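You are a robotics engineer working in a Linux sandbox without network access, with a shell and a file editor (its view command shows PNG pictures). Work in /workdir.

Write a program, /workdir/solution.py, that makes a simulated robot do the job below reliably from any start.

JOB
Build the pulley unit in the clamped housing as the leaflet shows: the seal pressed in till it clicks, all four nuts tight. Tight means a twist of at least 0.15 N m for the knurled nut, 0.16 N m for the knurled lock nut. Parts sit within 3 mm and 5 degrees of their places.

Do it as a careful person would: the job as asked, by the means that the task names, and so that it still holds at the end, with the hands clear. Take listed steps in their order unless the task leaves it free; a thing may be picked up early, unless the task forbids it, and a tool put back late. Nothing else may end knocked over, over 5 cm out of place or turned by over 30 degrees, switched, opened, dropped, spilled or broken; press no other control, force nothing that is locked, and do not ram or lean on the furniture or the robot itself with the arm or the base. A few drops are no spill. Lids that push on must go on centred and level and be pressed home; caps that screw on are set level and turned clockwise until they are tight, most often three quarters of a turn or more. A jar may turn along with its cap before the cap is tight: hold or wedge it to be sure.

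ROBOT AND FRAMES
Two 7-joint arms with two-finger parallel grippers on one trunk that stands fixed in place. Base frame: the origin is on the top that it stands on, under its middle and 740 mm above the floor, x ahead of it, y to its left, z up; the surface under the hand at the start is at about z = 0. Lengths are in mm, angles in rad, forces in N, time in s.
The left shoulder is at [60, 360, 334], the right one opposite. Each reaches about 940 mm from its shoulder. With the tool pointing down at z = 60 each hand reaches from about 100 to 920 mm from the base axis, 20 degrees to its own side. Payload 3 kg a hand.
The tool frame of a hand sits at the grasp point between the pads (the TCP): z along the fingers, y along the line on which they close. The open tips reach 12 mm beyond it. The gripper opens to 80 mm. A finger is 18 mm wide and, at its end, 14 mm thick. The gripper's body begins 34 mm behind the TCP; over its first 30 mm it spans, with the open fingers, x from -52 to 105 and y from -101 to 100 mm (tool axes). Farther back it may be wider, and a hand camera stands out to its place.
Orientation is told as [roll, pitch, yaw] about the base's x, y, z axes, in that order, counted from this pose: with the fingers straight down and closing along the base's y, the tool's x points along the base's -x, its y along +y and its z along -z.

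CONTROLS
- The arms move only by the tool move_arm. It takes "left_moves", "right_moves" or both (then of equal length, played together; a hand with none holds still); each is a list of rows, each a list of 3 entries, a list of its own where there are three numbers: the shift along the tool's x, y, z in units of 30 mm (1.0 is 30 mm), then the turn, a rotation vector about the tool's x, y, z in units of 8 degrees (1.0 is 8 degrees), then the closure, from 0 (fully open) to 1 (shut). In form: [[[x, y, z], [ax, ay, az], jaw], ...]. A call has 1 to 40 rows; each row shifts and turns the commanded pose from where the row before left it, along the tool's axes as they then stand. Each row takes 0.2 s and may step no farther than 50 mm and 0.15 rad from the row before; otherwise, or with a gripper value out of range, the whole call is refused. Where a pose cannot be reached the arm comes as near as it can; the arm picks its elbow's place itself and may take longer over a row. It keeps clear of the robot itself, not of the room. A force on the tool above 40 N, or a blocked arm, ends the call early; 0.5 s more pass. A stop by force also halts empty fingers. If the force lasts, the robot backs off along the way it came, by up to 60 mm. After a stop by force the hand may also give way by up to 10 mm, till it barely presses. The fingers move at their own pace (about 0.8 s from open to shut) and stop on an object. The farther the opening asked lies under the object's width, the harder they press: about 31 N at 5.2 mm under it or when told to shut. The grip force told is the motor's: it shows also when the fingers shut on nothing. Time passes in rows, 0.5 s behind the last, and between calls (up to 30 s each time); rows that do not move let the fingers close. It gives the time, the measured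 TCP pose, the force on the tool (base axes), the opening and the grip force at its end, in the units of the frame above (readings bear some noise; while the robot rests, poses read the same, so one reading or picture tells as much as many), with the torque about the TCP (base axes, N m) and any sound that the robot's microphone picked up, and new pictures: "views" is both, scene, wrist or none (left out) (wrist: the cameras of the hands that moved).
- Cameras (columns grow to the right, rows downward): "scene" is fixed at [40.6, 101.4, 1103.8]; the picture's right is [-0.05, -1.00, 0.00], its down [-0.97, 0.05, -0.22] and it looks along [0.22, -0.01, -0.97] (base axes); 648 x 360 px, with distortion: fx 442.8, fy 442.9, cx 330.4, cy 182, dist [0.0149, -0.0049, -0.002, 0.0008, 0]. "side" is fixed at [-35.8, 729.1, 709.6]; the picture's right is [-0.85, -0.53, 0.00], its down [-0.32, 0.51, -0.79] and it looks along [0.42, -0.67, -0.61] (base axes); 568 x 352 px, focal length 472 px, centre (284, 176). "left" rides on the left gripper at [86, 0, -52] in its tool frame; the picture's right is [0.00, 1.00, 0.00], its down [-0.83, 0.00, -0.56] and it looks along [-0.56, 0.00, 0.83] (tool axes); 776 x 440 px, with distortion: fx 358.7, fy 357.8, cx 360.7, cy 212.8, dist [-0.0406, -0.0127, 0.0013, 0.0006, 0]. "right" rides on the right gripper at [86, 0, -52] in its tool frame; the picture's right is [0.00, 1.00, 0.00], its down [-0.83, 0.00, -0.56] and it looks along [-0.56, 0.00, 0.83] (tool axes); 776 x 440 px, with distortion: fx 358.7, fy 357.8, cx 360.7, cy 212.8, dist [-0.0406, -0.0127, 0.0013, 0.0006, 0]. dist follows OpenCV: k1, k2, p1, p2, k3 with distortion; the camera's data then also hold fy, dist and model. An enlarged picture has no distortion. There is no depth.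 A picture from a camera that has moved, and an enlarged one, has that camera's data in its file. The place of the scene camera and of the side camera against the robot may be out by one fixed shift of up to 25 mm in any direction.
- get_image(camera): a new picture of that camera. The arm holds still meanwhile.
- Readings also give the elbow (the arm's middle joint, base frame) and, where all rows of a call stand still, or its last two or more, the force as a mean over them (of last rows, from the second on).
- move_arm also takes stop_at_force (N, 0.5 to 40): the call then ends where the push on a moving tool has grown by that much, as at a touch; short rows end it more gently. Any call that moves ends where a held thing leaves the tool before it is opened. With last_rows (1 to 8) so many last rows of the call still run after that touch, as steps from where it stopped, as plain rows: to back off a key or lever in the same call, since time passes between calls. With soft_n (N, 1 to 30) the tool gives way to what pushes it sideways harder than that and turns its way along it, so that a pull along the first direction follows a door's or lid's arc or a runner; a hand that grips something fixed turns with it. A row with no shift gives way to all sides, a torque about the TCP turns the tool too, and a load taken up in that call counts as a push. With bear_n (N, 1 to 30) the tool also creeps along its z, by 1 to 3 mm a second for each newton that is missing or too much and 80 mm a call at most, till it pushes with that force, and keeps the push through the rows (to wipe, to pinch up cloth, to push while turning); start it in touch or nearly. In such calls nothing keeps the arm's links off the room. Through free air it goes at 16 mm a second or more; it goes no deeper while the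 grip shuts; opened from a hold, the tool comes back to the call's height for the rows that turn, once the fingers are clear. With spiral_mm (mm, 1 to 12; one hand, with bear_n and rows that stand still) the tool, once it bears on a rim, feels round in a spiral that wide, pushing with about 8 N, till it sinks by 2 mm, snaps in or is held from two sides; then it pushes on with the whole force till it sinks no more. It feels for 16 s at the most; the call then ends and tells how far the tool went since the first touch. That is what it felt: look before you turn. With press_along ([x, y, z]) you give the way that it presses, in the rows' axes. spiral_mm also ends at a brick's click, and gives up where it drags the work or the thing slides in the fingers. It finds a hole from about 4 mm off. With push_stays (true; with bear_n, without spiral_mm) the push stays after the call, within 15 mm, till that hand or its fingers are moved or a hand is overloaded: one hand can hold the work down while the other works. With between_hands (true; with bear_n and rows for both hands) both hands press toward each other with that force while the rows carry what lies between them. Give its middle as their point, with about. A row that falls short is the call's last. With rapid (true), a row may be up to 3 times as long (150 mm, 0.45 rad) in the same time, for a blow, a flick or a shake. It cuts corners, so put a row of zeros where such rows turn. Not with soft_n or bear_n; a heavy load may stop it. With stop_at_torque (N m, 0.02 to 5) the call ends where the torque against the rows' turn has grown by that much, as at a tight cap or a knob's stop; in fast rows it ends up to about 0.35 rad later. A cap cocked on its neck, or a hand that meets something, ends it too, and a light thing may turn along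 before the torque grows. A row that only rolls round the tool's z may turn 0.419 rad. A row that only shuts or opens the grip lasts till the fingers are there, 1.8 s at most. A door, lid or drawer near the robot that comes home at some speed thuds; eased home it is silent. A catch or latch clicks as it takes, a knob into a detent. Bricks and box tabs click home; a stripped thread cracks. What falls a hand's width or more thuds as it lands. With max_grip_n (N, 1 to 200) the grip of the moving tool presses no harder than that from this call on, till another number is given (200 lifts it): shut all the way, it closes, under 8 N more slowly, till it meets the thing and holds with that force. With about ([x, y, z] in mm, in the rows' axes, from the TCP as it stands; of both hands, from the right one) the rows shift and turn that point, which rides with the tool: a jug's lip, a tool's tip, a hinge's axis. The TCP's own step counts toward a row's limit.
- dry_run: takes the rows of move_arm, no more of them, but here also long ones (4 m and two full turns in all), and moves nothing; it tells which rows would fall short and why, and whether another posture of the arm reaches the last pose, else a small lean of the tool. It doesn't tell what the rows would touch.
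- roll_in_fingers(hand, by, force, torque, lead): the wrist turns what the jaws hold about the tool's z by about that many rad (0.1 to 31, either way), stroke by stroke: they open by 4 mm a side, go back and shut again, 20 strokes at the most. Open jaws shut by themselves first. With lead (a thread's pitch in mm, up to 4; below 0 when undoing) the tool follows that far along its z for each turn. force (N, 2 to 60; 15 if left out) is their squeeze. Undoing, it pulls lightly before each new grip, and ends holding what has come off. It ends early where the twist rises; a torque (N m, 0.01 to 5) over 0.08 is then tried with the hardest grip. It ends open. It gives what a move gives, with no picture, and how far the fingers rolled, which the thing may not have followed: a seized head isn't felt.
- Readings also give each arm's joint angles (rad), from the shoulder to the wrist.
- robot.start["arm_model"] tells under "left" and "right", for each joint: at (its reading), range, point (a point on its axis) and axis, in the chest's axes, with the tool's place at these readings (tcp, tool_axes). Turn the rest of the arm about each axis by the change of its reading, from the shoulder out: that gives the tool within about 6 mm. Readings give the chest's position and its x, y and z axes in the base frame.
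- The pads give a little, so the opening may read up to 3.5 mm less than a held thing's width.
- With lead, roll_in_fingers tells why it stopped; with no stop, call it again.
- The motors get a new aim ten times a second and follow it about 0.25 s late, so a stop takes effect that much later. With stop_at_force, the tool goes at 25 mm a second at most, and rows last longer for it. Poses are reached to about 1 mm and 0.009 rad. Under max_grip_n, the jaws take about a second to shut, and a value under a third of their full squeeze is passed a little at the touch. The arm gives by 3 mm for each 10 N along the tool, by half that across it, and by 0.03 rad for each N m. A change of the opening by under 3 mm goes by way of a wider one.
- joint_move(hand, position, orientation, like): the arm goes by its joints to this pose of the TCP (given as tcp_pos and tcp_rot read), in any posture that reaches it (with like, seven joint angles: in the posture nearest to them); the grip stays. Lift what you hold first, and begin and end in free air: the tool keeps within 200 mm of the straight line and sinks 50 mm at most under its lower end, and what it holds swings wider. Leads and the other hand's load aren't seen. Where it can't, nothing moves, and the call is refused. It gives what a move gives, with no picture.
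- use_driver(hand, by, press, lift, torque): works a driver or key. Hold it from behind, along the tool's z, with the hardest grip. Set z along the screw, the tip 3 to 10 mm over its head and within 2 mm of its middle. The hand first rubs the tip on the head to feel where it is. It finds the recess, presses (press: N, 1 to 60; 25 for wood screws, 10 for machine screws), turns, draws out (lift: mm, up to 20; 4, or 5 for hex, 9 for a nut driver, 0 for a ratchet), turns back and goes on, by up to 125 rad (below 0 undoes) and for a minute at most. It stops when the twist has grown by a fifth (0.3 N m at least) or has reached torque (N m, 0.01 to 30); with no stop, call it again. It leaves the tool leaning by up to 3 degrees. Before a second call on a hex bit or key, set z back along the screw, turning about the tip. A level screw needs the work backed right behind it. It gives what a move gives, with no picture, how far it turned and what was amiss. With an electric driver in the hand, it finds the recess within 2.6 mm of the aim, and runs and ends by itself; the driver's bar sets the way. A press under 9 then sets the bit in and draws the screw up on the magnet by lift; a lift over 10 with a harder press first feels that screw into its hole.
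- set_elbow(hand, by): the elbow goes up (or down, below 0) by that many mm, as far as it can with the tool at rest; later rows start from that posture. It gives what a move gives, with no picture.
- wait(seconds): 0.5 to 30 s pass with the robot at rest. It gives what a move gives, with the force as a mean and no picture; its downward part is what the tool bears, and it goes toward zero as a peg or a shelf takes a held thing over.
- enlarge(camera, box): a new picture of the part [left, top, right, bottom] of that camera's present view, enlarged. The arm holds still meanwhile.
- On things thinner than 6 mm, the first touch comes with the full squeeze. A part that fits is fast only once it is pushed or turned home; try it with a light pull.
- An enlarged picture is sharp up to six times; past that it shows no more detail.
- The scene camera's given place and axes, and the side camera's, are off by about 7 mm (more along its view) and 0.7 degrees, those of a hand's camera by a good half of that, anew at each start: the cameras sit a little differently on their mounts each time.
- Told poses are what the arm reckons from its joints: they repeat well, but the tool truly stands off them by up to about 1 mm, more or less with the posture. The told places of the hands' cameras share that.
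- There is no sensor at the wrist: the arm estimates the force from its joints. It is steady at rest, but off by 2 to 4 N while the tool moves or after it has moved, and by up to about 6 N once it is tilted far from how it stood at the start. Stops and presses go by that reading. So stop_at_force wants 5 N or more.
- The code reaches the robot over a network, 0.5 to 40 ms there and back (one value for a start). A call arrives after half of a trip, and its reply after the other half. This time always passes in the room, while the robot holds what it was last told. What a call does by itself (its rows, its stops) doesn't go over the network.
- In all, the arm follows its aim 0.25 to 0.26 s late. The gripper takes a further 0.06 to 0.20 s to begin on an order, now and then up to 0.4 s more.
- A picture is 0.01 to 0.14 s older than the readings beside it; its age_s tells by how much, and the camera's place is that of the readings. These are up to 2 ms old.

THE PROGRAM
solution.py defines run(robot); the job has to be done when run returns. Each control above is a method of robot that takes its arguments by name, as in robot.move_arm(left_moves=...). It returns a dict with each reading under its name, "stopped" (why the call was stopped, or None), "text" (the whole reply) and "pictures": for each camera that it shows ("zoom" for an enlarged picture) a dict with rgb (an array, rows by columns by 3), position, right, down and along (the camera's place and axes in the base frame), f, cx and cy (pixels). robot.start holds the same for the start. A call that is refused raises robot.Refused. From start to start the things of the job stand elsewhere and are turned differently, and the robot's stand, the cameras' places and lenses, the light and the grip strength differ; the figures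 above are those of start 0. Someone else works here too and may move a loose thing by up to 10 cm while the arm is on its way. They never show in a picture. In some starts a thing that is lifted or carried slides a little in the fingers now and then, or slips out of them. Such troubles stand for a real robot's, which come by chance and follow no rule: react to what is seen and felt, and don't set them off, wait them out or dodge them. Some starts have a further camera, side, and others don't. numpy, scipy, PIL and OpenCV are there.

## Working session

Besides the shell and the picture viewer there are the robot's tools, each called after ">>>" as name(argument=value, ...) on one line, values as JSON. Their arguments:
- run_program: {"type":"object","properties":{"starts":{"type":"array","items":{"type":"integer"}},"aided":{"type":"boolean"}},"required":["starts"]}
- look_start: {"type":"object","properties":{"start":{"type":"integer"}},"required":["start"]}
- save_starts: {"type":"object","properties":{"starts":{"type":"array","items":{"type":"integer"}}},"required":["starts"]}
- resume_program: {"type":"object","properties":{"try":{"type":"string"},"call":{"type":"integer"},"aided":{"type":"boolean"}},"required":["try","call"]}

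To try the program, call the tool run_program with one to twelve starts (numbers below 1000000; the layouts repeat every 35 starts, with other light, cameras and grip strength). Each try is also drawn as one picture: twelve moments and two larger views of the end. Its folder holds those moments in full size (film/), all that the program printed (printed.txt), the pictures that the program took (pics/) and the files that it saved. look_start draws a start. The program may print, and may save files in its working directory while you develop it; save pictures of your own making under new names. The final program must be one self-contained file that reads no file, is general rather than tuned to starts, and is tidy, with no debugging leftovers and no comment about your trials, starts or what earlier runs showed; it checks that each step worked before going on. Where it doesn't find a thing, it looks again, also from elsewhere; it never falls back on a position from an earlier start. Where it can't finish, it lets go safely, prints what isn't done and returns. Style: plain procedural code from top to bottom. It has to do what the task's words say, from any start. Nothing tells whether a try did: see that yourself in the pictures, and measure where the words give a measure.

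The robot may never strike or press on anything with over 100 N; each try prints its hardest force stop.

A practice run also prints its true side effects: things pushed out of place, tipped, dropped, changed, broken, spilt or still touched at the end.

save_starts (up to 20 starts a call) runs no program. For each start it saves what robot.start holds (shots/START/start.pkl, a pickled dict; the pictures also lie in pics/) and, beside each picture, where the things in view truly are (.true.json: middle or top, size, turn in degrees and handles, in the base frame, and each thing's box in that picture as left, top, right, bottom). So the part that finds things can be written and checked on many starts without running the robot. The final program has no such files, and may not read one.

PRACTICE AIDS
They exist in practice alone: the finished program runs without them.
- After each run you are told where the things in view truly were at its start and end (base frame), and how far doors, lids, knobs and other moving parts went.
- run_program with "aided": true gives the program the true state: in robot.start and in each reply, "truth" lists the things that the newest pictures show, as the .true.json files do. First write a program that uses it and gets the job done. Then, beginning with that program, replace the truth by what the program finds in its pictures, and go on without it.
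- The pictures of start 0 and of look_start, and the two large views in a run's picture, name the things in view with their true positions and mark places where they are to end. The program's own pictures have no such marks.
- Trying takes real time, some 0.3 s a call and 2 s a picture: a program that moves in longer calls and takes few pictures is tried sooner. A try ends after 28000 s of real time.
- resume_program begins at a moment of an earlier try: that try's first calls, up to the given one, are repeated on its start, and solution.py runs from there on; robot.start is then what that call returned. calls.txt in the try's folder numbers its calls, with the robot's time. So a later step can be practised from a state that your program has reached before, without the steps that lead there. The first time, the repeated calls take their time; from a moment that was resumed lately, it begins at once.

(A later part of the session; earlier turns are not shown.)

```bash
cd /workdir; python dev/final.py </dev/null; wc solution.py; cat solution.py | sed -n 1,330p
```

```text
lines 1029 longest 120
unused top {'run'}
move UNDEFINED {'rest', 'twist', 'pace'}
match unused {'score'}
 1029  6726 50355 solution.py
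"""Builds the pulley unit in the clamped housing, step by step as the leaflet shows.

Lengths are in mm, angles in rad. A stance is a hand's [x, y, z, yaw, pitch].
A model is an array of edge points of a thing, each with its tangent.
"""
import itertools
import re

import cv2
import numpy as np
from scipy.optimize import least_squares
from scipy.spatial.transform import Rotation

HANDS = ('left', 'right')
SIDE = {'left': 1, 'right': -1}
SHOULDER = {hand: np.array([60., 360 * SIDE[hand], 334]) for hand in HANDS}
YAW_RANGE = {'left': (-3.5, 1.9), 'right': (-1.9, 3.5)}     # counted from the line shoulder-hand
DOWN = np.diag([-1., 1, -1])
UP = np.array([0, 0, 1.])
FLAT = np.array([1., 1, 0])

# For each kind: the diameter where it is gripped, its height, and the TCP's height over its underside.
SIZE = {'shaft': (25, 146, 118), 'bearing': (52, 15, 17), 'spacer': (33, 16, 18), 'cover': (52, 24, 27),
        'nut': (20, 12, 15), 'seal': (42, 10, 15), 'sleeve': (31, 36, 36), 'pulley': (58, 20, 15),
        'lock nut': (32, 14, 15), 'holder': (72, 16, 0)}
# A radius on its top face, and the colour there: the logarithms of red/green, blue/green and green/100.
LOOKS = {'shaft': (4, .03, -.03, .3), 'bearing': (19.8, .84, -.15, -.65), 'spacer': (15, .22, -.6, .15),
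         'cover': (24.2, -.25, .33, -.45), 'nut': (6.6, .28, -.8, .1), 'seal': (18.7, .7, -.47, -.43),
         'sleeve': (14.3, .08, -.1, -.8), 'pulley': (21, .03, -.03, .6), 'lock nut': (12.2, .1, -.07, -1.1),
         'holder': (25, .03, -.03, -.3)}
COUNT = {**dict.fromkeys(SIZE, 1), 'bearing': 2, 'nut': 3}
EAR = 22                # the width of the cover's ears
TIPPING = (-.5, .85)    # the pitches between which a hand tips a part over on the table
STUD_ANGLES = np.radians([0, 120, -120])
STUDS = np.array([[50 * np.cos(a), 50 * np.sin(a), 0] for a in STUD_ANGLES])

# The hand as balls in the tool's frame (x, y, z, radius): a finger from its pad outward, and the rest.
FINGER = np.array([[-4, 7, 7, 7], [4, 7, 7, 7], [0, 7, -5, 9], [0, 17, -24, 11]])
BODY = np.array([[0, y, z, 20] for y in range(-84, 85, 24) for z in (-53, -72, -90)]
                + [[-40, y, z, 15] for y in (-6, 6) for z in (-54, -70)]
                + [[0, 0, z, 46] for z in range(-260, -130, 30)]
                + [[93, 0, -65, 21], [45, 0, -87, 9], [65, 0, -79, 9], [0, -68, -127, 23], [0, 88, -115, 14]], float)
# The housing with all on it but the pulley, as upright rounded blocks: x, y, half sides, radius, height.
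BLOCKS = np.array([[0, 0, 70, 95, 0, 25], [0, 0, 12, 97, 0, 49], [0, 0, 0, 0, 58, 35], [0, 0, 0, 0, 36, 95],
                   [0, 0, 0, 0, 27, 110], [0, 0, 0, 0, 16, 135], [0, 0, 0, 0, 8, 158]]
                  + [[x, y, 0, 0, 11, 110] for x, y, _ in STUDS])

rig = {}        # the robot, its last readings and what is known of its hands
world = {}      # what has been seen on the table


class Trouble(Exception):
    """A step cannot be done."""


# ---------------------------------------------------------------- geometry and models

def unit(v):
    return v / np.linalg.norm(v, axis=-1, keepdims=True)


def turn(yaw, pitch=0.):
    angles = np.stack(np.broadcast_arrays(pitch, yaw), -1)
    return Rotation.from_euler('yz', angles.reshape(-1, 2)).as_matrix().reshape(*angles.shape[:-1], 3, 3)


def nearest(angle, to, period=2 * np.pi):
    return angle + period * np.round((to - angle) / period)


def circle(r, z, x=0, y=0):
    a = np.linspace(0, 2 * np.pi, int(np.clip(r * 4, 12, 90)), endpoint=False)
    return np.c_[x + r * np.cos(a), y + r * np.sin(a), np.full(len(a), z), -np.sin(a), np.cos(a), 0 * a]


def rings(z, *radii):
    return np.vstack([circle(r, z) for r in radii])


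def line(a, b, n):
    a, b = np.array(a, float), np.array(b, float)
    return np.c_[np.linspace(a, b, 2 * n + 1)[1::2], np.tile(unit(b - a), (n, 1))]


def polygon(corners, n):
    return np.vstack([line(a, b, n) for a, b in zip(corners, corners[1:] + corners[:1])])


def placed(model, at, R=np.eye(3)):
    return np.c_[model[:, :3] @ R.T + at, model[:, 3:] @ R.T]


def on_side(kind):
    """A round part that lies along x, seen from above: some lines along it, and its steps. A cover lies on its back."""
    if kind == 'cover':
        return np.vstack([rings(24, 24.6, 16.5), placed(FLANGE, 18.5 * UP)])
    width, height, _ = SIZE[kind]
    sections = SHAFT_SECTIONS if kind == 'shaft' else [(-height / 2, height / 2, width / 2)]
    z = width / 2
    return np.vstack([line([a, r * lane, z], [b, r * lane, z], int((b - a) / 10) + 2)
                      for a, b, r in sections for lane in (-.9, -.45, .45, .9)]
                     + [line([x, -.7 * r, z], [x, .7 * r, z], 5) for *ends, r in sections for x in ends])


SHAFT_SECTIONS = [(-62, -49, 16), (-49, 50, 12.5), (50, 73, 7)]
FLANGE = np.vstack([circle(36, 0)] + [circle(r, 0, x, y) for x, y, _ in STUDS for r in (10.4, 4.6)])
HOUSING = np.vstack(
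    [rings(88, 36, 28), circle(58, 34.8), polygon([[70, 95, 22], [-70, 95, 22], [-70, -95, 22], [70, -95, 22]], 20)]
    + [circle(r, z, x, y) for x, y, _ in STUDS for r, z in ((2, 109), (7, 88))]
    + [circle(6, 24.2, x, y) for x in (-55, 55) for y in (-80, 80)]
    + [polygon([[7.6 * np.cos(a), y + 7.6 * np.sin(a), 47.7] for a in np.arange(6) * np.pi / 3], 3)
       for y in (-68, 68)])
LEAFLET = polygon([[0, 211, 0], [0, -211, 0], [145, -211, 258], [145, 211, 258]], 8)
MODEL = {'shaft': np.vstack([circle(6.5, 146), circle(12.5, 122.5)[::2], circle(16, 24)[::3]]),
         'bearing': rings(15, 25, 22.8, 16.8, 13.8), 'spacer': rings(16, 16, 13.8), 'nut': rings(12, 9.2, 4.1),
         'seal': rings(10, 20.3, 17.1), 'sleeve': rings(36, 15.1, 13.6), 'pulley': rings(20, 28.2, 13.75),
         'lock nut': rings(14, 15.2, 9.2), 'holder': rings(16, 35.3, 13.9),
         'cover': np.vstack([rings(24, 26, 22.5), circle(16.7, 14.5), placed(FLANGE, 12 * UP)])}


# ---------------------------------------------------------------- moving

def act(control, **arguments):
    """Calls a control, keeps its readings and listens for the seal's latch."""
    reply = getattr(rig['robot'], control)(**arguments)
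    rig['read'].update(reply)
    for sound in re.findall('snap|pop', ' '.join(re.findall('heard:.*', reply['text']))):
        world['latched'] = sound == 'snap'
    if 'out of reach' in reply['text']:
        reply['stopped'] = reply['stopped'] or 'out of reach'
    return reply


def other(hand):
    return HANDS[hand == 'left']


def pose(hand):
    """The TCP's measured place and axes."""
    read = rig['read']
    return np.array(read[hand + '_tcp_pos']), Rotation.from_euler('xyz', read[hand + '_tcp_rot']).as_matrix() @ DOWN


def bearing_from(hand, at):
    """The direction from a hand's shoulder to a place."""
    return np.arctan2(at[1] - SHOULDER[hand][1], at[0] - SHOULDER[hand][0])


def stance(hand):
    """The hand's measured stance, its yaw counted as far round as the wrist is wound."""
    at, (_, pitch, yaw) = pose(hand)[0], rig['read'][hand + '_tcp_rot']
    return np.r_[at, nearest(yaw, bearing_from(hand, at) + SIDE[hand] * rig['read'][hand + '_joint angles'][6]), pitch]


def tool_axes(s):
    return turn(s[..., 3], s[..., 4]) @ DOWN


def lifted(s, by):
    return s + [0, 0, by, 0, 0]


def moved_out(s, by):
    """The stance shifted away from the nearer shoulder."""
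    return s + np.r_[by * unit(s[:2] - SHOULDER[HANDS[int(s[1] < 0)]][:2]), 0, 0, 0]


def backed(s, by):
    return s - np.r_[by * tool_axes(s)[:, 2], 0, 0]


def between(stances, pace, twist):
    """Small steps along straight lines through the stances."""
    steps = []
    for a, b in zip(stances, stances[1:]):
        n = np.ceil(max(np.linalg.norm(b[:3] - a[:3]) / pace, np.linalg.norm(b[3:] - a[3:]) / twist, 1))
        steps += list(np.linspace(a, b, int(n) + 1)[1:])
    return np.array(steps)


def row(hand, roll=0., width=None):
    """A row that stays in place, but may roll the hand clockwise or set its opening."""
    if width is not None:
        rig['width'][hand] = min(width, 80)
    return [[0, 0, 0], [0, 0, float(roll / np.radians(8))], float(1 - rig['width'][hand] / 80)]


def rows_through(hand, goals, pace, twist):
    (at, R), rows = pose(hand), []
    for s in between([stance(hand), *goals], pace, twist):
        Q = tool_axes(s)
        rows.append([(R.T @ (s[:3] - at) / 30).tolist(),
                     (Rotation.from_matrix(R.T @ Q).as_rotvec() / np.radians(8)).tolist(), row(hand)[2]])
        at, R = s[:3], Q
    return rows


def play(hand, rows, **options):
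    for i in range(0, len(rows), 40):
        reply = act('move_arm', **{hand + '_moves': rows[i:i + 40]}, **options)
        if reply['stopped']:
            break
    return reply


def move(hand, *goals, pace=40, twist=.13, rest=1, **options):
    return play(hand, rows_through(hand, goals, pace, twist) + [row(hand)] * rest, **options)


def withdraw(hand, height=195, pace=25):
    """Takes the hand straight up to a height, going on where it is stopped on the way."""
    for _ in range(3):
        if not move(hand, lifted(stance(hand), max(height - stance(hand)[2], 0)), pace=pace)['stopped']:
            break


def set_jaws(hand, width):
    """Opens or shuts the fingers; gives the opening that they reach."""
    return play(hand, [row(hand, width=width), row(hand)])[hand + '_width']


def reachable(hand, goals):
    rows = rows_through(hand, goals, 150, .8)
    return len(rows) <= 40 and 'short' not in rig['robot'].dry_run(**{hand + '_moves': rows})['text']


def downward(hand):
    return (pose(hand)[1].T @ -UP).tolist()


# ---------------------------------------------------------------- keeping clear

def discs(part):
    """The room that a part takes up, as upright cylinders: x, y, radius, height."""
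    width, height, _ = SIZE[part['kind']]
    shape = np.array({'cover': [[0, 0, 36, 24]] + [[x, y, 11, 12] for x, y, _ in STUDS], 'shaft': [[0, 0, 16, 146]]
                      }.get(part['kind'], [[0, 0, width / 2, height]]), float)
    return np.c_[shape[:, :2] @ turn(part['yaw'])[:2, :2].T, shape[:, 2:]] + np.insert(part['at'], 2, 0)


def gap(points, parts):
    """The distance from points to the nearest of some parts, the housing and the leaflet."""
    pulley = [] if world['left']['pulley'] else [[0, 0, 0, 0, 29, 139]]
    blocks = np.array([*np.array([*BLOCKS, *pulley]) + np.r_[world['housing'], 0, 0, 0]]
                      + [[*disc[:2], 0, 0, *disc[2:]] for part in parts for disc in discs(part)])
    aside = np.linalg.norm(np.maximum(abs(points[..., None, :2] - blocks[:, :2]) - blocks[:, 2:4], 0), axis=-1)
    aside, above = aside - blocks[:, 4], points[..., None, 2] - blocks[:, 5]
    low = np.where((aside > 0) & (above > 0), np.hypot(aside, above), np.maximum(aside, above)).min(-1)
    x, y, z = np.moveaxis((points - world['leaflet'][0]) @ turn(world['leaflet'][1]), -1, 0)
    return np.minimum(low, np.max([abs(y) - 212, .49 * z - .87 * x, z - 267], 0))


def arm_shape(hand, stances):
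    """The wrist joint's place, and whether the arm is at ease: not folded up, stretched, leaning back or crowded."""
    along = tool_axes(stances)[..., 2]
    flange = stances[..., :3] - 207 * along - SHOULDER[hand]
    outward = flange * FLAT
    wrist = flange - 88 * unit(outward - along * (outward * along).sum(-1, keepdims=True))
    span = np.linalg.norm(wrist, axis=-1)
    rise = np.arcsin(wrist[..., 2] / span) + np.arccos(np.clip((span ** 2 - 47600) / (653 * span), -1, 1))
    apart = np.linalg.norm((stances[..., :3] - 100 * along - SHOULDER[other(hand)]) * FLAT, axis=-1)
    return wrist + SHOULDER[hand], (span > 208) & (span < 700) & (327 * np.cos(rise) > -110) & (apart > 225)


def clearance(hand, stances, width=None, skip=None):
    """The least room that the hand and its wrist have in each stance; given a width, also the fingers and load."""
    balls, load = [*BODY], rig['load'][hand]
    if width:
        balls += [(ball + [0, width / 2, 0, 0]) * [1, side, 1, 1] for ball in FINGER for side in (-1, 1)]
    if width and load:
        rim = circle(61 if load['kind'] == 'cover' else SIZE[load['kind']][0] / 2, 0)[::6]
        balls += [[*point, 1] for point in [load['at'], *placed(rim, load['at'], load['axes'])[:, :3]]]
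    balls, parts = np.array(balls), [part for part in world['parts'] if part is not skip]
    centres = stances[:, None, :3] + balls[:, :3] @ np.swapaxes(tool_axes(stances), 1, 2)
    return np.min([(gap(centres, parts) - balls[:, 3]).min(1), gap(arm_shape(hand, stances)[0], parts) - 60,
                   (centres[:, :len(BODY), 2] - BODY[:, 3]).min(1)], 0)


def raised(hand, s, height):
    """The stance brought up to a height, and out from the shoulders as far as the arm needs."""
    s = np.r_[s[:2], max(s[2], height), s[3:]]
    return next((moved_out(s, by) for by in range(0, 260, 10) if arm_shape(hand, moved_out(s, by))[1]), s)


def route(hand, here, goal):
    """The lowest clear way between two stances: up, round the shoulder, and down."""
    ways = []
    for height in (70, 150, 210, 270, 330):
        a, b = raised(hand, here, height), raised(hand, goal, height)
        arc, hub = np.linspace(a, b, int(np.linalg.norm(b[:2] - a[:2]) / 120) + 2), SHOULDER[hand][:2]
        radii = np.linspace(np.linalg.norm(a[:2] - hub), np.linalg.norm(b[:2] - hub), len(arc))
        arc[:, :2] = hub + unit(arc[:, :2] - hub) * radii[:, None]
        way = [raised(hand, s, 0) for s in arc] + [goal]
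        steps = between([here, here, *way], 12, .12)
        room, count = clearance(hand, steps, rig['read'][hand + '_width'] + 1), np.arange(len(steps))
        wanted = np.minimum(np.minimum(room[0] + 2 * count, room[-1] + 2 * count[::-1]) - 3, 18)
        ways.append((min((room - wanted).min(), 0), -height, way))
    return max(ways, key=lambda option: option[:2])[2]


def travel(hand, goal):
    """Takes the hand through free air to a stance; tells whether it is there."""
    for _ in range(3):
        reply = move(hand, *route(hand, stance(hand), goal), rest=2)
        if 'out of reach' not in reply['text']:
            break
    return not reply['stopped'] and np.linalg.norm(pose(hand)[0] - goal[:3]) < 15


def park(hand):
    y = SIDE[hand] * np.clip(450 + SIDE[hand] * world['housing'][1], 380, 520)
    goal = np.array([470, y, 330, -1.57 * SIDE[hand], 0])
    if np.linalg.norm(pose(hand)[0] - goal[:3]) > 20:
        travel(hand, goal)


def wrist_yaws(hand, place, yaws, margin=0):
    """Those of the yaws, give or take whole turns, that the wrist can take at a place; the easiest first."""
    ahead, (low, high) = bearing_from(hand, place), YAW_RANGE[hand]
    yaws = np.add.outer(yaws, 2 * np.pi * np.arange(-1, 2)).ravel() - ahead
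    return [ahead + yaw for yaw in sorted(yaws, key=abs) if low + margin <= yaw <= high - margin]


# ---------------------------------------------------------------- seeing

def camera_axes(raw):
    return np.array([raw['right'], raw['down'], raw['along']], float).T


def project(pic, points, fix=None):
```

```bash
cd /workdir; cat solution.py | sed -n 330,680p
```

```text
def project(pic, points, fix=None):
    """Pixel places of points; fix is the shift (mm) and turn (0.01 rad) of the camera on its mount."""
    fix = rig['fix'][pic['hand']] if fix is None else fix
    q = ((points - pic['at']) @ pic['axes'] - fix[:3]) @ Rotation.from_rotvec(fix[3:] / 100).as_matrix().T
    return q[..., :2] / np.maximum(q[..., 2:], 1) * pic['f'] + pic['centre'] - .5


def enlarged(hand, box):
    raw = act('enlarge', camera=hand, box=[int(round(v)) for v in box])['pictures']['zoom']
    return {'hand': hand, 'at': np.array(raw['position'], float), 'axes': camera_axes(raw), 'f': raw['f'],
            'centre': np.array([raw['cx'], raw['cy']]), 'rgb': raw['rgb'],
            'soft': cv2.GaussianBlur(np.sqrt(raw['rgb'].astype(np.float32) + 4) * 16, (0, 0), .8)}


def shoot(hand, points, margin=8):
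    """A picture from the hand's camera, enlarged on some points."""
    mount, (at, R) = rig['mount'][hand], pose(hand)
    uv = project({**mount, 'at': at + R @ mount['at'], 'axes': R @ mount['axes']}, points)
    size, low, high = mount['size'], uv.min(0) - margin, uv.max(0) + margin
    half = size / 2 * np.clip(((high - low) / size).max(), 1 / 6, 1)
    middle = np.clip((low + high) / 2, half, size - half)
    return enlarged(hand, np.r_[middle - half, middle + half])


def shoot_all(hand):
    """The hand camera's whole view, as four enlarged pictures that overlap."""
    size = np.tile(rig['mount'][hand]['size'], 2)
    return [enlarged(hand, size * [x, y, x + .53, y + .53]) for y in (0, .47) for x in (0, .47)]


def edge_field(pic, corner, size, step, signed):
    """The edges of a level plane seen from above, as complex numbers: toward the light, or twice their direction."""
    cells = np.float32([[0, 0, 0], [0, size[1], 0], [size[0], 0, 0], [*size, 0]])
    warp = cv2.getPerspectiveTransform(np.float32(project(pic, corner + cells * step)), cells[:, [1, 0]].copy())
    image = cv2.warpPerspective(pic['soft'], warp, (int(size[1]), int(size[0])), borderValue=(np.nan,) * 3)
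    image = cv2.GaussianBlur(image, (5, 5), .8) / 8
    slopes = [cv2.Sobel(layer, -1, 0, 1) + 1j * cv2.Sobel(layer, -1, 1, 0) for layer in cv2.split(image)]
    edges = sum(slope / 3 if signed else slope * slope for slope in slopes)
    shown = np.isfinite(edges)
    edges = np.where(shown, edges, 0)
    return edges / (abs(edges) + 4), shown


def match(pics, model, centre, reach, step, yaws=(0,), signed=False):
    """How well a model's edges are seen, for each yaw and each place of a grid round centre; and the grid's corner."""
    n, k = (np.ones(2) * reach / step).astype(int), int(np.linalg.norm(model[:, :2], axis=1).max() / step) + 2
    scores, corner = np.zeros((len(yaws), *(2 * n + 1)), np.float32), centre - np.r_[n, 0] * step
    for z in np.unique(model[:, 2]):
        fields, shown = zip(*(edge_field(pic, corner + [-k * step, -k * step, z], 2 * (n + k) + 1, step, signed)
                              for pic in pics))
        field = sum(fields) / np.maximum(np.float32(sum(shown)), 1)
        for score, yaw in zip(scores, yaws):
            edges, kernel = placed(model[model[:, 2] == z], 0, turn(yaw)), np.zeros((2 * k + 1, 2 * k + 1), complex)
            normals = unit(edges[:, 3:5]) @ [1j, -1]
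            np.add.at(kernel, tuple((edges[:, :2] / step + k).round().astype(int).T), normals ** (1 if signed else 2))
            for half in (np.real, np.imag):
                score += cv2.matchTemplate(np.float32(half(field)), np.float32(half(kernel)), cv2.TM_CCORR)
    return scores / len(model), corner


def search(pics, model, centre, reach, step, yaws=(0,), signed=False):
    """The best match: its score, place and yaw."""
    scores, corner = match(pics, model, centre, reach, step, yaws, signed)
    turned, i, j = np.unravel_index(scores.argmax(), scores.shape)
    return float(scores.max()), corner + np.array([i, j, 0]) * step, yaws[turned]


def search_levels(pics, model, place, heights, reach=1.5):
    """The best match at some heights over a place: its score and place."""
    score, at, _ = max((search(pics, model, place + z * UP, reach, .25) for z in heights), key=lambda found: found[0])
    return score, at


def colour_likeness(pics, part):
    """How well the colour at a part's place suits its kind, from 0 to 1."""
    kind, likeness = part['kind'], [0]
    face = on_side(kind) * [.6, .6, 1, 1, 1, 1] if part['lying'] else circle(LOOKS[kind][0], SIZE[kind][1])
    for pic in pics:
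        u, v = project(pic, placed(face, part['at'], turn(part['yaw']))[:, :3]).round().astype(int).T
        if min(u.min(), v.min()) >= 0 and u.max() < pic['rgb'].shape[1] and v.max() < pic['rgb'].shape[0]:
            r, g, b = np.median(pic['rgb'][v, u], 0) + 1.
            off = (np.log([r / g, b / g, g / 100]) - LOOKS[kind][1:]) / [.25, .3, 1]
            likeness.append(np.exp(-.5 * off @ off))
    return max(likeness)


def edge_offsets(pic, uv, normals, reach):
    """How far along its normal each point finds an edge, and with what weight."""
    along, steps = normals[:, ::-1] * [-1, 1], np.arange(-reach - 1, reach + 1.01, .5)
    profile = 0
    for aside in (-2, 0, 2):
        q = (uv[:, None] + normals[:, None] * steps[:, None] + aside * along[:, None]).astype(np.float32)
        profile += cv2.remap(pic['soft'], q[..., 0], q[..., 1], cv2.INTER_LINEAR, borderMode=cv2.BORDER_REPLICATE) / 3
    slope, steps = np.linalg.norm(profile[:, 2:] - profile[:, :-2], axis=2), steps[2:-2]
    before, peak, after = slope[:, :-2], slope[:, 1:-1], slope[:, 2:]
    worth = (peak >= after) * (peak > before) * np.minimum(peak, 15) * np.exp(-.5 * (steps / (.6 * reach)) ** 2)
    best = np.arange(len(uv)), worth.argmax(1)
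    before, peak, after = before[best], peak[best], after[best]
    offsets = steps[best[1]] + .25 * (before - after) / np.minimum(before - 2 * peak + after, -1e-6)
    shown = ((uv > 3) & (uv < np.array(pic['soft'].shape[1::-1]) - 4)).all(1)
    return np.clip(offsets, -reach, reach), (worth[best] > 0) * (peak > 3) * shown * np.minimum(peak / 10, 1)


def fit(pics, shape, start, spread, reaches=(6, 4, 3, 2, 2)):
    """Refines the numbers x until the model shape(x) lies on the pictures' edges; gives x and the share that does."""
    start, spread = np.array(start, float), np.array(spread, float)
    x = start.copy()

    def pixels(x, ahead=0.):
        model, fix = shape(x)
        return np.stack([project(pic, model[:, :3] + ahead * model[:, 3:], fix) for pic in pics])

    for reach in reaches:
        uv = pixels(x)
        normals = unit(pixels(x, .1) - uv + 1e-9)[..., ::-1] * [1, -1]
        offsets, weights = np.hstack([edge_offsets(pic, *edge, reach) for pic, *edge in zip(pics, uv, normals)])
        slopes = np.stack([((pixels(x + 1e-3 * e) - uv) * normals).sum(-1).ravel() * 1e3 for e in np.eye(len(x))], 1)
        change = np.zeros(len(x))
        for _ in range(8):
            w = weights / (1 + ((slopes @ change - offsets) / (reach / 4)) ** 2) ** 2
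            change = np.linalg.solve(slopes.T @ (slopes * w[:, None]) + np.diag(spread ** -2),
                                     slopes.T @ (w * offsets) - (x - start) / spread ** 2)
        x += change
    return x, float(np.mean((weights > 0) & (abs(slopes @ change - offsets) < 1.2)))


# ---------------------------------------------------------------- finding things

def wake(robot):
    rig.update(robot=robot, read=dict(robot.start), width={}, mount={}, fix={}, load={}, axis={})
    world.update(parts=[], left=dict(COUNT), surveys=0, spoilt=[], latched=False)
    for hand in HANDS:
        raw = robot.start['pictures'].get(hand) or act('get_image', camera=hand)['pictures'][hand]
        at, R = pose(hand)
        rig['mount'][hand] = {'hand': hand, 'at': R.T @ (raw['position'] - at), 'axes': R.T @ camera_axes(raw),
                              'f': raw['f'], 'centre': np.array([raw['cx'], raw['cy']]),
                              'size': np.array(raw['rgb'].shape[1::-1])}
        rig['width'][hand], rig['fix'][hand], rig['load'][hand] = 80, np.zeros(6), None


def overview():
    """Views of the whole table from high above, from somewhat other places each time."""
    views, shift = [], (0, -60, 40)[world['surveys'] % 3]
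    world['surveys'] += 1
    for hand in HANDS:
        if move(hand, raised(hand, stance(hand), 340), np.array([530, 380 * SIDE[hand], 400, 0, .5]))['stopped']:
            withdraw(hand, 340, 10)
        if stance(hand)[2] < 200:
            raise Trouble(f'the {hand} hand cannot be raised')
        rig['width'][hand] = 80
    for hand in HANDS:
        for x, y in ((530, 130), (345, 130), (345, 380), (530, 380)):
            move(hand, np.array([x + abs(shift) / 3, (y + shift) * SIDE[hand], 400, 0, .6]), rest=2)
            views.append(shoot_all(hand))
    return views


def find_fixtures(views):
    """Finds the housing and the leaflet; tells whether both are seen."""
    pics = sum(views, [])
    housing, world['housing'], _ = search(pics, HOUSING, np.array([330., 0, 0]), (150, 300), 2.5)
    leaflet, *world['leaflet'] = search(pics, LEAFLET, np.array([530., 0, 0]), (160, 320), 4,
                                        np.radians(range(-20, 21)), signed=True)
    return min(housing, leaflet) > .2


def calibrate(hand):
    """Looks at the housing from all round, and so learns how the camera sits and where this arm finds the axis."""
    park(other(hand))
    axis, pics = world['housing'], []
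    ahead = bearing_from(hand, axis)
    for yaw, pitch, out, z in [(0, .6, 60, 260)] + [(yaw, 0, 0, 185) for yaw in (-1.2, .4, 1.9, 3.2)]:
        travel(hand, np.r_[axis + turn(ahead) @ [out, 0, z], ahead - SIDE[hand] * yaw, pitch])
        pics.append(shoot(hand, HOUSING[:, :3] + axis))
    seen = [project(pic, search([pic], HOUSING, axis, 30, 1)[1] + 60 * UP) for pic in pics]
    rough = least_squares(lambda x: np.ravel([project(pic, [*x[2:], 60], np.r_[x[:2], 0, 0, 0, 0]) - uv
                                              for pic, uv in zip(pics, seen)]), np.r_[0, 0, axis[:2]], loss='soft_l1').x
    x, share = fit(pics, lambda x: (placed(HOUSING, x[6:9], turn(x[9] / 100)), x[:6]),
                   np.r_[rough[:2], 0, 0, 0, 0, rough[2:], 0, 0], [3, 3, 4, .5, .5, .5, 3, 3, .5, 1],
                   (24, 20, 16, 12, 8, 6, 4, 3, 2, 2))
    rig['fix'][hand], rig['axis'][hand], world['housing'] = x[:6], x[6:9] * FLAT, x[6:9] * FLAT
    return share > .4


def sightings(views, kind, level=0, lying=False):
    """Places on the table or the housing's plate where two views seem to show a part, each with its merit."""
    if lying:
        model, yaws, step = on_side(kind), np.radians(range(0, 360, 4)), 2
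    else:
        model, yaws, step = MODEL[kind][MODEL[kind][:, 2] > 12 * (kind == 'cover')], (0,), 1.5
    best, second, found = -1, -1, []
    for view in views:
        scores, corner = match(view, model, np.array([360., -50, level]), (330, 640), step, yaws)
        scores = np.array([cv2.dilate(score, np.ones((2, 2))) for score in scores])
        best, second = np.maximum(best, scores), np.maximum(second, np.minimum(best, scores))
    scores, turned = (best + second).max(0) / 2, (best + second).argmax(0)
    for i, j in np.argwhere((scores == cv2.dilate(scores, np.ones((11, 11)))) & (scores > .3)):
        at, yaw = corner + np.array([i - .5, j - .5, 0]) * step, yaws[turned[i, j]]
        if gap(at + 9 * UP, []) > 8 and (gap(at, []) < 1 if level else gap(at, []) > SIZE[kind][0] / 2 - 6):
            part = {'kind': kind, 'at': at, 'yaw': yaw, 'lying': lying}
            found.append({**part, 'merit': scores[i, j] * sorted(colour_likeness(view, part) for view in views)[-2]})
    return [part for part in found if part['merit'] > .3]


def sift(found):
    """As many sightings of each kind as there are parts left; of two that overlap, the better and larger one wins."""
    parts = []
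    for part in sorted(found, key=lambda part: -part['merit'] - SIZE[part['kind']][0] / 300):
        kind, (x, y, _) = part['kind'], part['at']
        if ([known['kind'] for known in parts].count(kind) < world['left'][kind]
                and all(np.hypot(u - x, v - y) - r > SIZE[kind][0] / 2 - 6
                        for known in parts for u, v, r, _ in discs(known))):
            parts.append(part)
    return parts


def missing(kind):
    """Whether fewer parts of a kind are plainly seen than are left to fit."""
    plain = [part for part in world['parts'] if part['kind'] == kind and part['merit'] > (.65, .44)[kind == 'shaft']]
    return len(plain) < world['left'][kind]


def find_parts(views):
    """Notes the parts on the table; those that are missing there are sought on the plate and on their sides."""
    found = [part for kind in SIZE if world['left'][kind] for part in sightings(views, kind)]
    world['parts'] = sift(found)
    for kind in filter(missing, SIZE):
        found += sightings(views, kind, 25) + sightings(views, kind, 35)
        if kind not in ('cover', 'holder'):
            found += sightings(views, kind, lying=True)
    world['parts'] = sift(found)
    for part in world['parts']:
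        if part['kind'] == 'cover':
            part['yaw'] = search(sum(views, []), MODEL['cover'], part['at'], 3, 1, np.radians(range(-60, 60, 3)))[2]


def survey():
    for _ in range(3):
        views = overview()
        if find_fixtures(views) and all(calibrate(hand) for hand in HANDS) and find_fixtures(views):
            world['housing'] = np.mean(list(rig['axis'].values()), 0)
            return find_parts(views)
    raise Trouble('the housing and the leaflet cannot be made out')


def locate(hand, part):
    """Finds from close above a part's exact place and whether it lies on its side; tells whether it is still there."""
    kind, models = part['kind'], (MODEL[part['kind']], on_side(part['kind']))
    pic = shoot(hand, placed(models[part['lying']], part['at'], turn(part['yaw']))[:, :3], 30)
    step, spins = (.4, np.radians(range(-60, 60, 2))) if kind == 'cover' else (.2, (0,))
    looks = [(*search([pic], models[0], part['at'], 12, step, spins), False)]
    if looks[0][0] < .55 or kind == 'cover':
        spins = spins if kind == 'cover' else np.radians(range(0, 360, 3))
        looks.append((*search([pic], models[1], part['at'], 12, .4, spins), True))
    score, at, yaw, lying = max(looks, key=lambda look: look[0])
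    x, _ = fit([pic], lambda x: (placed(models[lying], x[:3], turn(x[3] / 100)), None), np.r_[at, 100 * yaw],
               [1, 1, .5, 2 if lying or kind == 'cover' else .001])
    seen = {'kind': kind, 'at': np.r_[x[:2], at[2]], 'yaw': x[3] / 100, 'lying': lying}
    if score < .31 or colour_likeness([pic], seen) < .2:
        return False
    part.update(seen)
    return True


# ---------------------------------------------------------------- picking up and holding

def by_faces(part, grip):
    """Whether a grip takes a lying ring by its faces and not by its rim."""
    return bool(part['lying'] and abs(np.sin(grip[3] - part['yaw'])) > .95)


def girth(part, grip):
    return EAR if part['lying'] and part['kind'] == 'cover' else SIZE[part['kind']][by_faces(part, grip)]


def opening(part, grip):
    return girth(part, grip) + (24 if part['lying'] and part['kind'] == 'shaft' else 13)


def approach(grip):
    """The stances on the way to a grip: one to look from, one just above the part, and the grip itself."""
    return [backed(lifted(grip, 22), 68), lifted(grip, 22), grip]


def grip_stances(hand, part):
    """The stances that put a hand's pads on a part, and how far beside its middle each of them does."""
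    kind, at, pitches, shifts = part['kind'], part['at'], np.arange(-4, 13) * .075, [0, -5, 5]
    yaws, height = bearing_from(hand, at) + np.arange(*YAW_RANGE[hand], .1), SIZE[kind][2]
    if part['lying']:
        ways = {'shaft': 2, 'cover': 3}.get(kind, 4)
        yaws = wrist_yaws(hand, at, part['yaw'] + np.arange(ways) * 2 * np.pi / ways)
        height, pitches = max(SIZE[kind][0] / 2, 15), pitches[pitches < .7]
        if kind == 'shaft':
            at, shifts = at + turn(part['yaw']) @ [46, 0, 0], [0]
        if kind == 'cover':
            height, shifts = 20, [52]
    yaw, pitch, shift = (a.ravel() for a in np.meshgrid(yaws, pitches, shifts))
    z = height + 12 * (np.cos(pitch) - 1) + 9 * np.sin(abs(pitch))
    return np.c_[at + np.c_[shift * np.cos(yaw), shift * np.sin(yaw), z], yaw, pitch], shift


def grips(hand, part):
    """The grips on a part for which a hand has room, each with its cost."""
    stances, shifts = grip_stances(hand, part)
    ahead, found = bearing_from(hand, part['at']), []
    reach = np.linalg.norm((part['at'] - SHOULDER[hand]) * FLAT)
    for s, shift in zip(stances, shifts):
        steps = between(approach(s), 23, 1)
        if arm_shape(hand, steps)[1].all():
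            room = clearance(hand, steps, opening(part, s), part).min()
            cost = 40 * abs(s[4]) + 2 * abs(s[3] - ahead) + 2.5 * abs(shift) + max(reach - 400, 0) / 25
            cost += 30 * by_faces(part, s) + np.interp(room, [-4, 0, 4, 20], [100, 25, 0, -8])
            if room > -4:
                found.append((cost, hand, part, s))
    return found


def resembles(hand, grip, others):
    return any(hand == who and abs(grip - like) @ [.02, .02, 0, 1, 4] < .4 for who, like in others)


def plan_grasp(parts):
    """The easiest grip on one of some parts that the arm can reach, if need be only just, and carry on from."""
    options = sorted((option for part in parts for hand in HANDS for option in grips(hand, part)),
                     key=lambda option: option[0])
    for spare in (4, 0):
        refused = list(world['spoilt'])
        for _, hand, part, grip in options:
            if not resembles(hand, grip, refused):
                park(other(hand))
                look, above, low = (moved_out(s, -spare) for s in approach(grip))
                over = np.r_[world['housing'] + 200 * UP, bearing_from(hand, world['housing']), grip[4]]
                if reachable(hand, [*route(hand, stance(hand), look), above, low, above, *route(hand, above, over)]):
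                    return hand, part, grip
                refused.append((hand, grip))
    return None


def holds(hand):
    """Whether the fingers are still shut on the part."""
    load = rig['load'][hand]
    return bool(load) and abs(rig['read'][hand + '_width'] - load['width'] + 1.5) < 3.5


def let_go(hand):
    load, rig['load'][hand] = rig['load'][hand], None
    if load:
        set_jaws(hand, max(load['width'], rig['read'][hand + '_width']) + 8)


def grasp(hand, part, grip):
```

```bash
cd /workdir; cat solution.py | sed -n 680,1029p
```

```text
def grasp(hand, part, grip):
    """Comes down on a part and shuts the fingers; tells whether they hold it, and backs off if they don't."""
    look, above, _ = approach(grip)
    rig['width'][hand] = opening(part, grip)
    if any(move(hand, goal, pace=5, stop_at_force=10)['stopped'] for goal in (above, grip)):
        world['spoilt'] += [(who, grip + [0, 0, 0, np.pi * half, 0]) for who in HANDS for half in range(-2, 3)]
    else:
        set_jaws(hand, 0)
        at, R = pose(hand)
        rig['load'][hand] = {'kind': part['kind'], 'width': girth(part, grip),
                             'at': R.T @ (part['at'] - at) * [1, 0, 1], 'axes': R.T @ turn(part['yaw'])}
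        if holds(hand):
            world['parts'] = [known for known in world['parts'] if known is not part]
            return True
        let_go(hand)
    withdraw(hand, above[2], 5)
    move(hand, look, pace=20)
    return False


def pick(hand, part, grip):
    """Takes a close look at a standing part, grips it and lifts it off the table; tells whether it is held."""
    rig['width'][hand], expected = 80, part['at']
    if not travel(hand, approach(grip)[0]) or not locate(hand, part) or part['lying']:
        return False
    grip[:3] += part['at'] - expected
    if grasp(hand, part, grip):
        move(hand, approach(grip)[1], pace=10)
        return True
    return False


def holding_stance(hand, place, yaw):
    """The stance near a yaw in which the held part stands upright on a place, a cover's holes toward the studs."""
    load = rig['load'][hand]
    s = np.array([0, 0, 0, yaw, np.arctan2(load['axes'][0, 2], -load['axes'][2, 2])])
    if load['kind'] == 'cover':
        ear = tool_axes(s) @ load['axes'][:, 0]
        s[3] -= nearest(np.arctan2(ear[1], ear[0]), 0, 2 * np.pi / 3)
    s[:3] = place - tool_axes(s) @ load['at']
    return s


def empty_spot(hand, pitches):
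    """A spot ahead of the hand's shoulder with room and reach to spare, also at some pitches; and the stance for it."""
    options = []
    for x, y, aside in itertools.product(range(380, 461, 20), range(140, 441, 20), (0, -1.5, 1.5)):
        spot = np.array([x, y * SIDE[hand], 0.])
        end = holding_stance(hand, spot, bearing_from(hand, spot) + aside)
        stances = np.array([end, *[[*spot[:2], 18, end[3], pitch] for pitch in pitches]])
        room = min(gap(spot, world['parts']), 120) + 10 * min(clearance(hand, stances).min(), 10)
        if arm_shape(hand, stances)[1].all():
            options.append((20 * abs(aside) - room, spot, stances))
    options.sort(key=lambda option: option[0])
    for _, spot, stances in options:
        way = route(hand, stance(hand), lifted(stances[0], 30))
        if reachable(hand, way + [stances[0]] + [moved_out(s, -35) for s in stances[1:]]):
            return spot, stances[0]
    return options[0][1], options[0][2][0]


def set_aside(hand, middles=()):
    """Sets down the part that a hand still holds, and tips it a quarter turn for each given height of its middle."""
    if holds(hand):
        spot, end = empty_spot(hand, TIPPING if middles else ())
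        travel(hand, lifted(end, 30))
        move(hand, lifted(end, -9), pace=3, stop_at_force=8)
        for middle in middles:
            grip = np.r_[spot[:2], max(middle, 18), end[3], TIPPING[0]]
            end = np.r_[spot + turn(end[3]) @ [grip[2] - middle, 0, 20], end[3], TIPPING[1]]
            set_jaws(hand, rig['load'][hand]['width'] + 8)
            move(hand, lifted(stance(hand), 4), grip, pace=3, twist=.08)
            set_jaws(hand, 0)
            move(hand, lifted(grip, 25), lifted(end, 25), pace=8, twist=.08)
            move(hand, lifted(end, -4), pace=3, stop_at_force=8)
        let_go(hand)
        move(hand, *approach(end)[1::-1], pace=20)
    let_go(hand)


def swing(hand, goals, grip_force, pitch, underside):
    """Carries a part so lightly gripped that it swings down; from then on it is upright at the given pitch."""
    move(hand, *goals, pace=6, twist=.06, rest=4, max_grip_n=grip_force)
    play(hand, [row(hand)] * 3, max_grip_n=200)
    axes = (turn(0, pitch) @ DOWN).T
    rig['load'][hand].update(at=axes @ underside, axes=axes)


def stand_up(hand, part):
    """Sets a lying part upright: a ring by tipping it, the shaft and the cover by letting them swing.

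    A ring that is so hemmed in that only its faces can be gripped is just moved into the open.
    """
    ahead, rig['width'][hand] = bearing_from(hand, part['at']), 80
    travel(hand, raised(hand, np.r_[part['at'] + turn(ahead) @ [42, 0, 150], ahead, .6], 0))
    plan = locate(hand, part) and plan_grasp([part])
    if not (plan and travel(plan[0], approach(plan[2])[0]) and grasp(*plan)):
        return
    (hand, _, grip), middles = plan, []
    if part['lying'] and part['kind'] == 'shaft':
        swing(hand, [lifted(grip, 135)], 9, grip[4] - .14 * np.cos(grip[3] - part['yaw']), -119 * UP)
    elif part['lying'] and part['kind'] == 'cover':
        way = route(hand, lifted(grip, 240), np.array([420, 330 * SIDE[hand], 260, 0, 1.25]))
        swing(hand, way, 3, -.32, [52, 0, -13])
    else:
        move(hand, approach(grip)[1], pace=10)
        middles = [SIZE[part['kind']][0] / 2] * (part['lying'] and not by_faces(part, grip))
    set_aside(hand, middles)


def fetch(kind):
    """Picks up a part of a kind, looking over the table again where that fails; gives the hand that holds it."""
    for _ in range(8):
        plan = plan_grasp([part for part in world['parts'] if part['kind'] == kind])
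        if plan and not plan[1]['lying'] and pick(*plan):
            return plan[0]
        if plan and plan[1]['lying']:
            stand_up(*plan[:2])
        find_parts(overview())
    raise Trouble(f'the {kind} cannot be found or picked up')


def note_slide(hand):
    """Looks how far the held part has slid down between the fingers, and how far the cover has turned there."""
    load, (at, R) = rig['load'][hand], pose(hand)
    model, base = MODEL[load['kind']], at + R @ load['at']
    pics = [shoot(hand, model[:, :3] + base, 45)]
    score, seen = search_levels(pics, model, base, range(-12, 3))
    if score > .3 and seen[2] < base[2] - 2.5:
        load['at'] += R.T @ ((seen - base) * UP)
    if load['kind'] == 'cover':
        score, _, yaw = search(pics, model, seen, 2, .4, np.radians(np.arange(-10, 10, .5)))
        if score > .3:
            load['axes'] = R.T @ turn(yaw)


# ---------------------------------------------------------------- building

def carry(hand, place, heights):
    """Brings the held part over a place, turned so that it can go down through some heights; tells if it is there."""
    ahead, yaws = bearing_from(hand, place), np.arange(*YAW_RANGE[hand], .2)
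    ends = np.array([holding_stance(hand, place + heights[-1] * UP, ahead + yaw) for yaw in yaws])
    costs = abs(ends[:, 3] - ahead) - np.minimum(clearance(hand, ends), 10)
    for end in ends[costs.argsort()[:10]]:
        top = lifted(end, heights[0] - heights[-1])
        if reachable(hand, route(hand, stance(hand), top) + [end]):
            return travel(hand, top) and holds(hand)
    return False


def sink(hand, place):
    """Lowers the held part's underside to a place, feeling round where it catches; tells whether it gets there."""
    goal = holding_stance(hand, place, stance(hand)[3])
    caught = move(hand, goal, pace=5, twist=.03, stop_at_force=10)['stopped']
    if caught and holds(hand) and stance(hand)[2] > goal[2] + 2.5:
        play(hand, [row(hand)] * 2, bear_n=8, spiral_mm=4, press_along=downward(hand))
        if stance(hand)[2] > goal[2] + 2.5:
            move(hand, np.r_[stance(hand)[:2], goal[2:]], pace=3, stop_at_force=7)
    off = stance(hand) - goal
    return holds(hand) and off[2] < 4 and np.linalg.norm(off[:2]) < 4


def turn_home(hand):
    """Turns the shaft to and fro on its socket under a light push; tells whether its square foot drops in."""
    axis, first, base = rig['axis'][hand], stance(hand)[3], holding_stance(hand, 0, 0)[2]
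    for yaw in first - SIDE[hand] * np.array([1.7, 0, 1.7, 0]):
        move(hand, holding_stance(hand, axis + 9 * UP, stance(hand)[3]), pace=1.5, stop_at_force=7)
        if holds(hand) and stance(hand)[2] > base + 17:
            foot = axis + (stance(hand)[2] - base) * UP
            move(hand, *[holding_stance(hand, foot, step) for step in np.linspace(stance(hand)[3], yaw, 18)[1:]],
                 twist=.055, bear_n=6, press_along=downward(hand), stop_at_torque=.35)
        if not holds(hand) or stance(hand)[2] < base + 17:
            return holds(hand)
    return False


def lower(hand, place, heights):
    """Lowers the held part through some heights over a place; where it is stuck or lost, the hand comes up again."""
    top, shaft = stance(hand)[2], rig['load'][hand]['kind'] == 'shaft'
    if not shaft:
        note_slide(hand)
    if all(sink(hand, place + z * UP) for z in heights) and (not shaft or turn_home(hand)):
        return True
    if not holds(hand):
        let_go(hand)
    withdraw(hand, top, 10)
    return False


def place_seen(hand, kind, spot, seat):
    """Looks down on a spot of the housing from two sides; gives the place of a part's underside there, or None."""
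    place, pics = rig['axis'][hand] + spot, []
    model = MODEL[kind][MODEL[kind][:, 2] > {'shaft': 100, 'cover': 20}.get(kind, 0)]
    heights = np.arange(seat - 10, seat + 20 if kind in ('shaft', 'nut', 'lock nut') else 135)
    rig['width'][hand], yaws = 80, bearing_from(hand, place) + SIDE[hand] * np.array([.5, -1.6])
    for yaw in sorted(yaws, key=lambda yaw: abs(yaw - stance(hand)[3])):
        travel(hand, raised(hand, np.r_[place + turn(yaw) @ [30, 0, 200], yaw, 0], 0))
        pics.append(shoot(hand, np.vstack([model[:, :3] + place + z * UP for z in heights[[0, -1]]])))
    score, seen = search_levels(pics, model, place, heights, 8 if kind == 'cover' else 1.5)
    merit = score * colour_likeness(pics, {'kind': kind, 'at': seen, 'yaw': 0, 'lying': False})
    deep_in_bore = 30 < seat < 60
    return seen if merit > (.11 if deep_in_bore else .29) else None


def take_off(kind, place, turn_over=False):
    """Takes a part off the housing again and sets it aside on the table, if need be on its other face."""
    plan = plan_grasp([{'kind': kind, 'at': place, 'yaw': 0, 'lying': False}])
    if not (plan and travel(plan[0], approach(plan[2])[0]) and grasp(*plan)):
        raise Trouble(f'the {kind} cannot be gripped to take it off again')
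    hand, _, grip = plan
    if move(hand, lifted(grip, 175 - place[2]), pace=5, stop_at_force=20)['stopped']:
        let_go(hand)
        withdraw(hand)
    else:
        set_aside(hand, [SIZE[kind][1] / 2, SIZE[kind][0] / 2] * turn_over)


def install(kind, heights, seat, spot=0):
    """Lowers a part through some heights over a spot of the housing and sees that it rests on its seat; gives the hand.

    A nut that sinks past its seat, which is the start of its thread, is upside down and is turned over.
    """
    for _ in range(8):
        hand = fetch(kind)
        place = rig['axis'][hand] + spot
        if holds(hand) and carry(hand, place, heights) and lower(hand, place, heights):
            let_go(hand)
            withdraw(hand)
        else:
            set_aside(hand)
            find_parts(overview())
            if not missing(kind):
                continue
            park(other(hand))
        seen = place_seen(hand, kind, spot, seat)
        if seen is not None and -4.5 < seen[2] - seat < (5 if kind in ('shaft', 'nut', 'cover') else 9):
            world['left'][kind] -= 1
            world['parts'] = sift(world['parts'])
            return hand
        if seen is not None and (seen[2] > seat or 'nut' in kind):
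            take_off(kind, seen, bool(seen[2] < seat))
        find_parts(overview())
    raise Trouble(f'the {kind} cannot be brought to its seat')


def strokes(hand, kind, place, middle, tops, squeeze, sweep):
    """Comes down over a nut and turns it, three strokes at each of the heights; gives the last stance."""
    width = SIZE[kind][0]
    starts = [np.r_[place + z * UP, middle + sweep / 2, 0] for z in tops]
    rig['width'][hand] = width + 7
    park(other(hand))
    if not travel(hand, lifted(starts[0], 195 - tops[0])) or any(
            move(hand, goal, pace=5, stop_at_force=10)['stopped'] for goal in (lifted(starts[0], 20), starts[0])):
        withdraw(hand)
        raise Trouble(f'the fingers cannot get round the {kind}')
    for start in starts:
        rows = rows_through(hand, [start], 10, .13)
        for _ in range(3):
            rows += [row(hand, width=width - squeeze), row(hand)] + [row(hand, sweep / 4)] * 4 + [row(hand)]
            rows += [row(hand, width=width + 7)] + [row(hand, -sweep / 4)] * 4 + [row(hand)]
        play(hand, rows)
    return starts[-1]


def tighten(hand, kind, spot, middle, seat):
    """Spins a nut nearly down by strokes about a middle yaw, then turns it on till the wrist feels it tight."""
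    small = kind == 'nut'
    tops = seat + (np.linspace(20, 16.5, 9) if small else np.linspace(21.5, 15.5, 8))
    last = strokes(hand, kind, rig['axis'][hand] + spot, middle, tops, 6 if small else 3, 1.45)
    set_jaws(hand, 0)
    torque = np.clip(rig['read'][hand + '_grasp_force'] * SIZE[kind][0] / 2300, .19, .25)
    set_jaws(hand, SIZE[kind][0] + 7)
    for tried in range(60):
        move(hand, last, pace=5)
        reply = act('roll_in_fingers', hand=hand, by=1 if small else 2, force=60, lead=1,
                    torque=float(max(torque - tried / 200, .19)))
        if 'torque asked for' in reply['text']:
            break
    withdraw(hand)
    seen = place_seen(hand, kind, spot, seat)
    if 'torque asked for' not in reply['text'] or seen is None or seen[2] > seat + 3:
        raise Trouble(f'the {kind} is not screwed down tight')


def fit_nut(angle, stud):
    """Sets a nut on its stud and tightens it with a hand that can face the shaft from there."""
    hand = install('nut', (175, 116, 101.5), 101.5, stud)
    place = world['housing'] + stud
    hand = next(hand for hand in (hand, *HANDS) if wrist_yaws(hand, place, [angle], .8))
    tighten(hand, 'nut', stud, wrist_yaws(hand, place, [angle], .8)[0], 95)


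def press_seal(hand):
    """Presses the seal with a fingertip on either side of the shaft till it clicks."""
    axis, rig['width'][hand] = rig['axis'][hand], 35
    park(other(hand))
    for aside, force in ((0, 20), (-1, 28), (-.5, 35)):
        s = np.array([0, 0, 0, bearing_from(hand, axis) + SIDE[hand] * aside, .78])
        s[:3] = axis - tool_axes(s) @ [-9, 0, 12]
        if travel(hand, lifted(s, 190)):
            move(hand, lifted(s, 150), pace=15)
            move(hand, lifted(s, 120), pace=5, stop_at_force=10)
            move(hand, lifted(s, 103), pace=1.5, stop_at_force=force)
        withdraw(hand)
        if world['latched']:
            return
    raise Trouble('the seal does not click home')


def close_up(hand):
    """Presses the seal home and fits what lies over it, taking that off again if the seal is heard to spring out."""
    for _ in range(3):
        press_seal(hand)
        for kind, release, seat in (('sleeve', 113, 82.5), ('pulley', 119.5, 118.5), ('lock nut', 148, 147.5)):
            if world['left'][kind] and world['latched']:
                hand = install(kind, (175, 163, release), seat)
        axis = rig['axis'][hand]
        if world['latched']:
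            tighten(hand, 'lock nut', 0, bearing_from(hand, axis), 138.5)
            if world['latched']:
                return
            strokes(hand, 'lock nut', axis, bearing_from(hand, axis), np.linspace(154, 162, 10), 6, -1.45)
            withdraw(hand)
        for kind, height in (('lock nut', 147.5), ('pulley', 118.5)):
            if not world['left'][kind]:
                world['left'][kind] = 1
                take_off(kind, axis + height * UP)
                find_parts(overview())
    raise Trouble('the seal does not stay home')


def run(robot):
    wake(robot)
    try:
        survey()
        install('shaft', (130, 32), 12)
        for kind, release, seat in (('bearing', 110, 36.5), ('spacer', 109, 51.5), ('bearing', 110, 67.5),
                                    ('cover', 100, 83)):
            install(kind, (175, 163, release), seat)
        for angle, stud in zip(STUD_ANGLES, STUDS):
            fit_nut(angle, stud)
        close_up(install('seal', (175, 163, 111.5), 102))
        print('The pulley unit is built.')
    except (Trouble, robot.Refused) as trouble:
        unfitted = [kind for kind in SIZE if world['left'][kind] and kind != 'holder']
        print(f'Not done: {trouble}. Parts not fitted: {", ".join(unfitted) or "none"}.')
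    if 'leaflet' in world:
        for hand in HANDS:
            set_aside(hand)
            park(hand)
```

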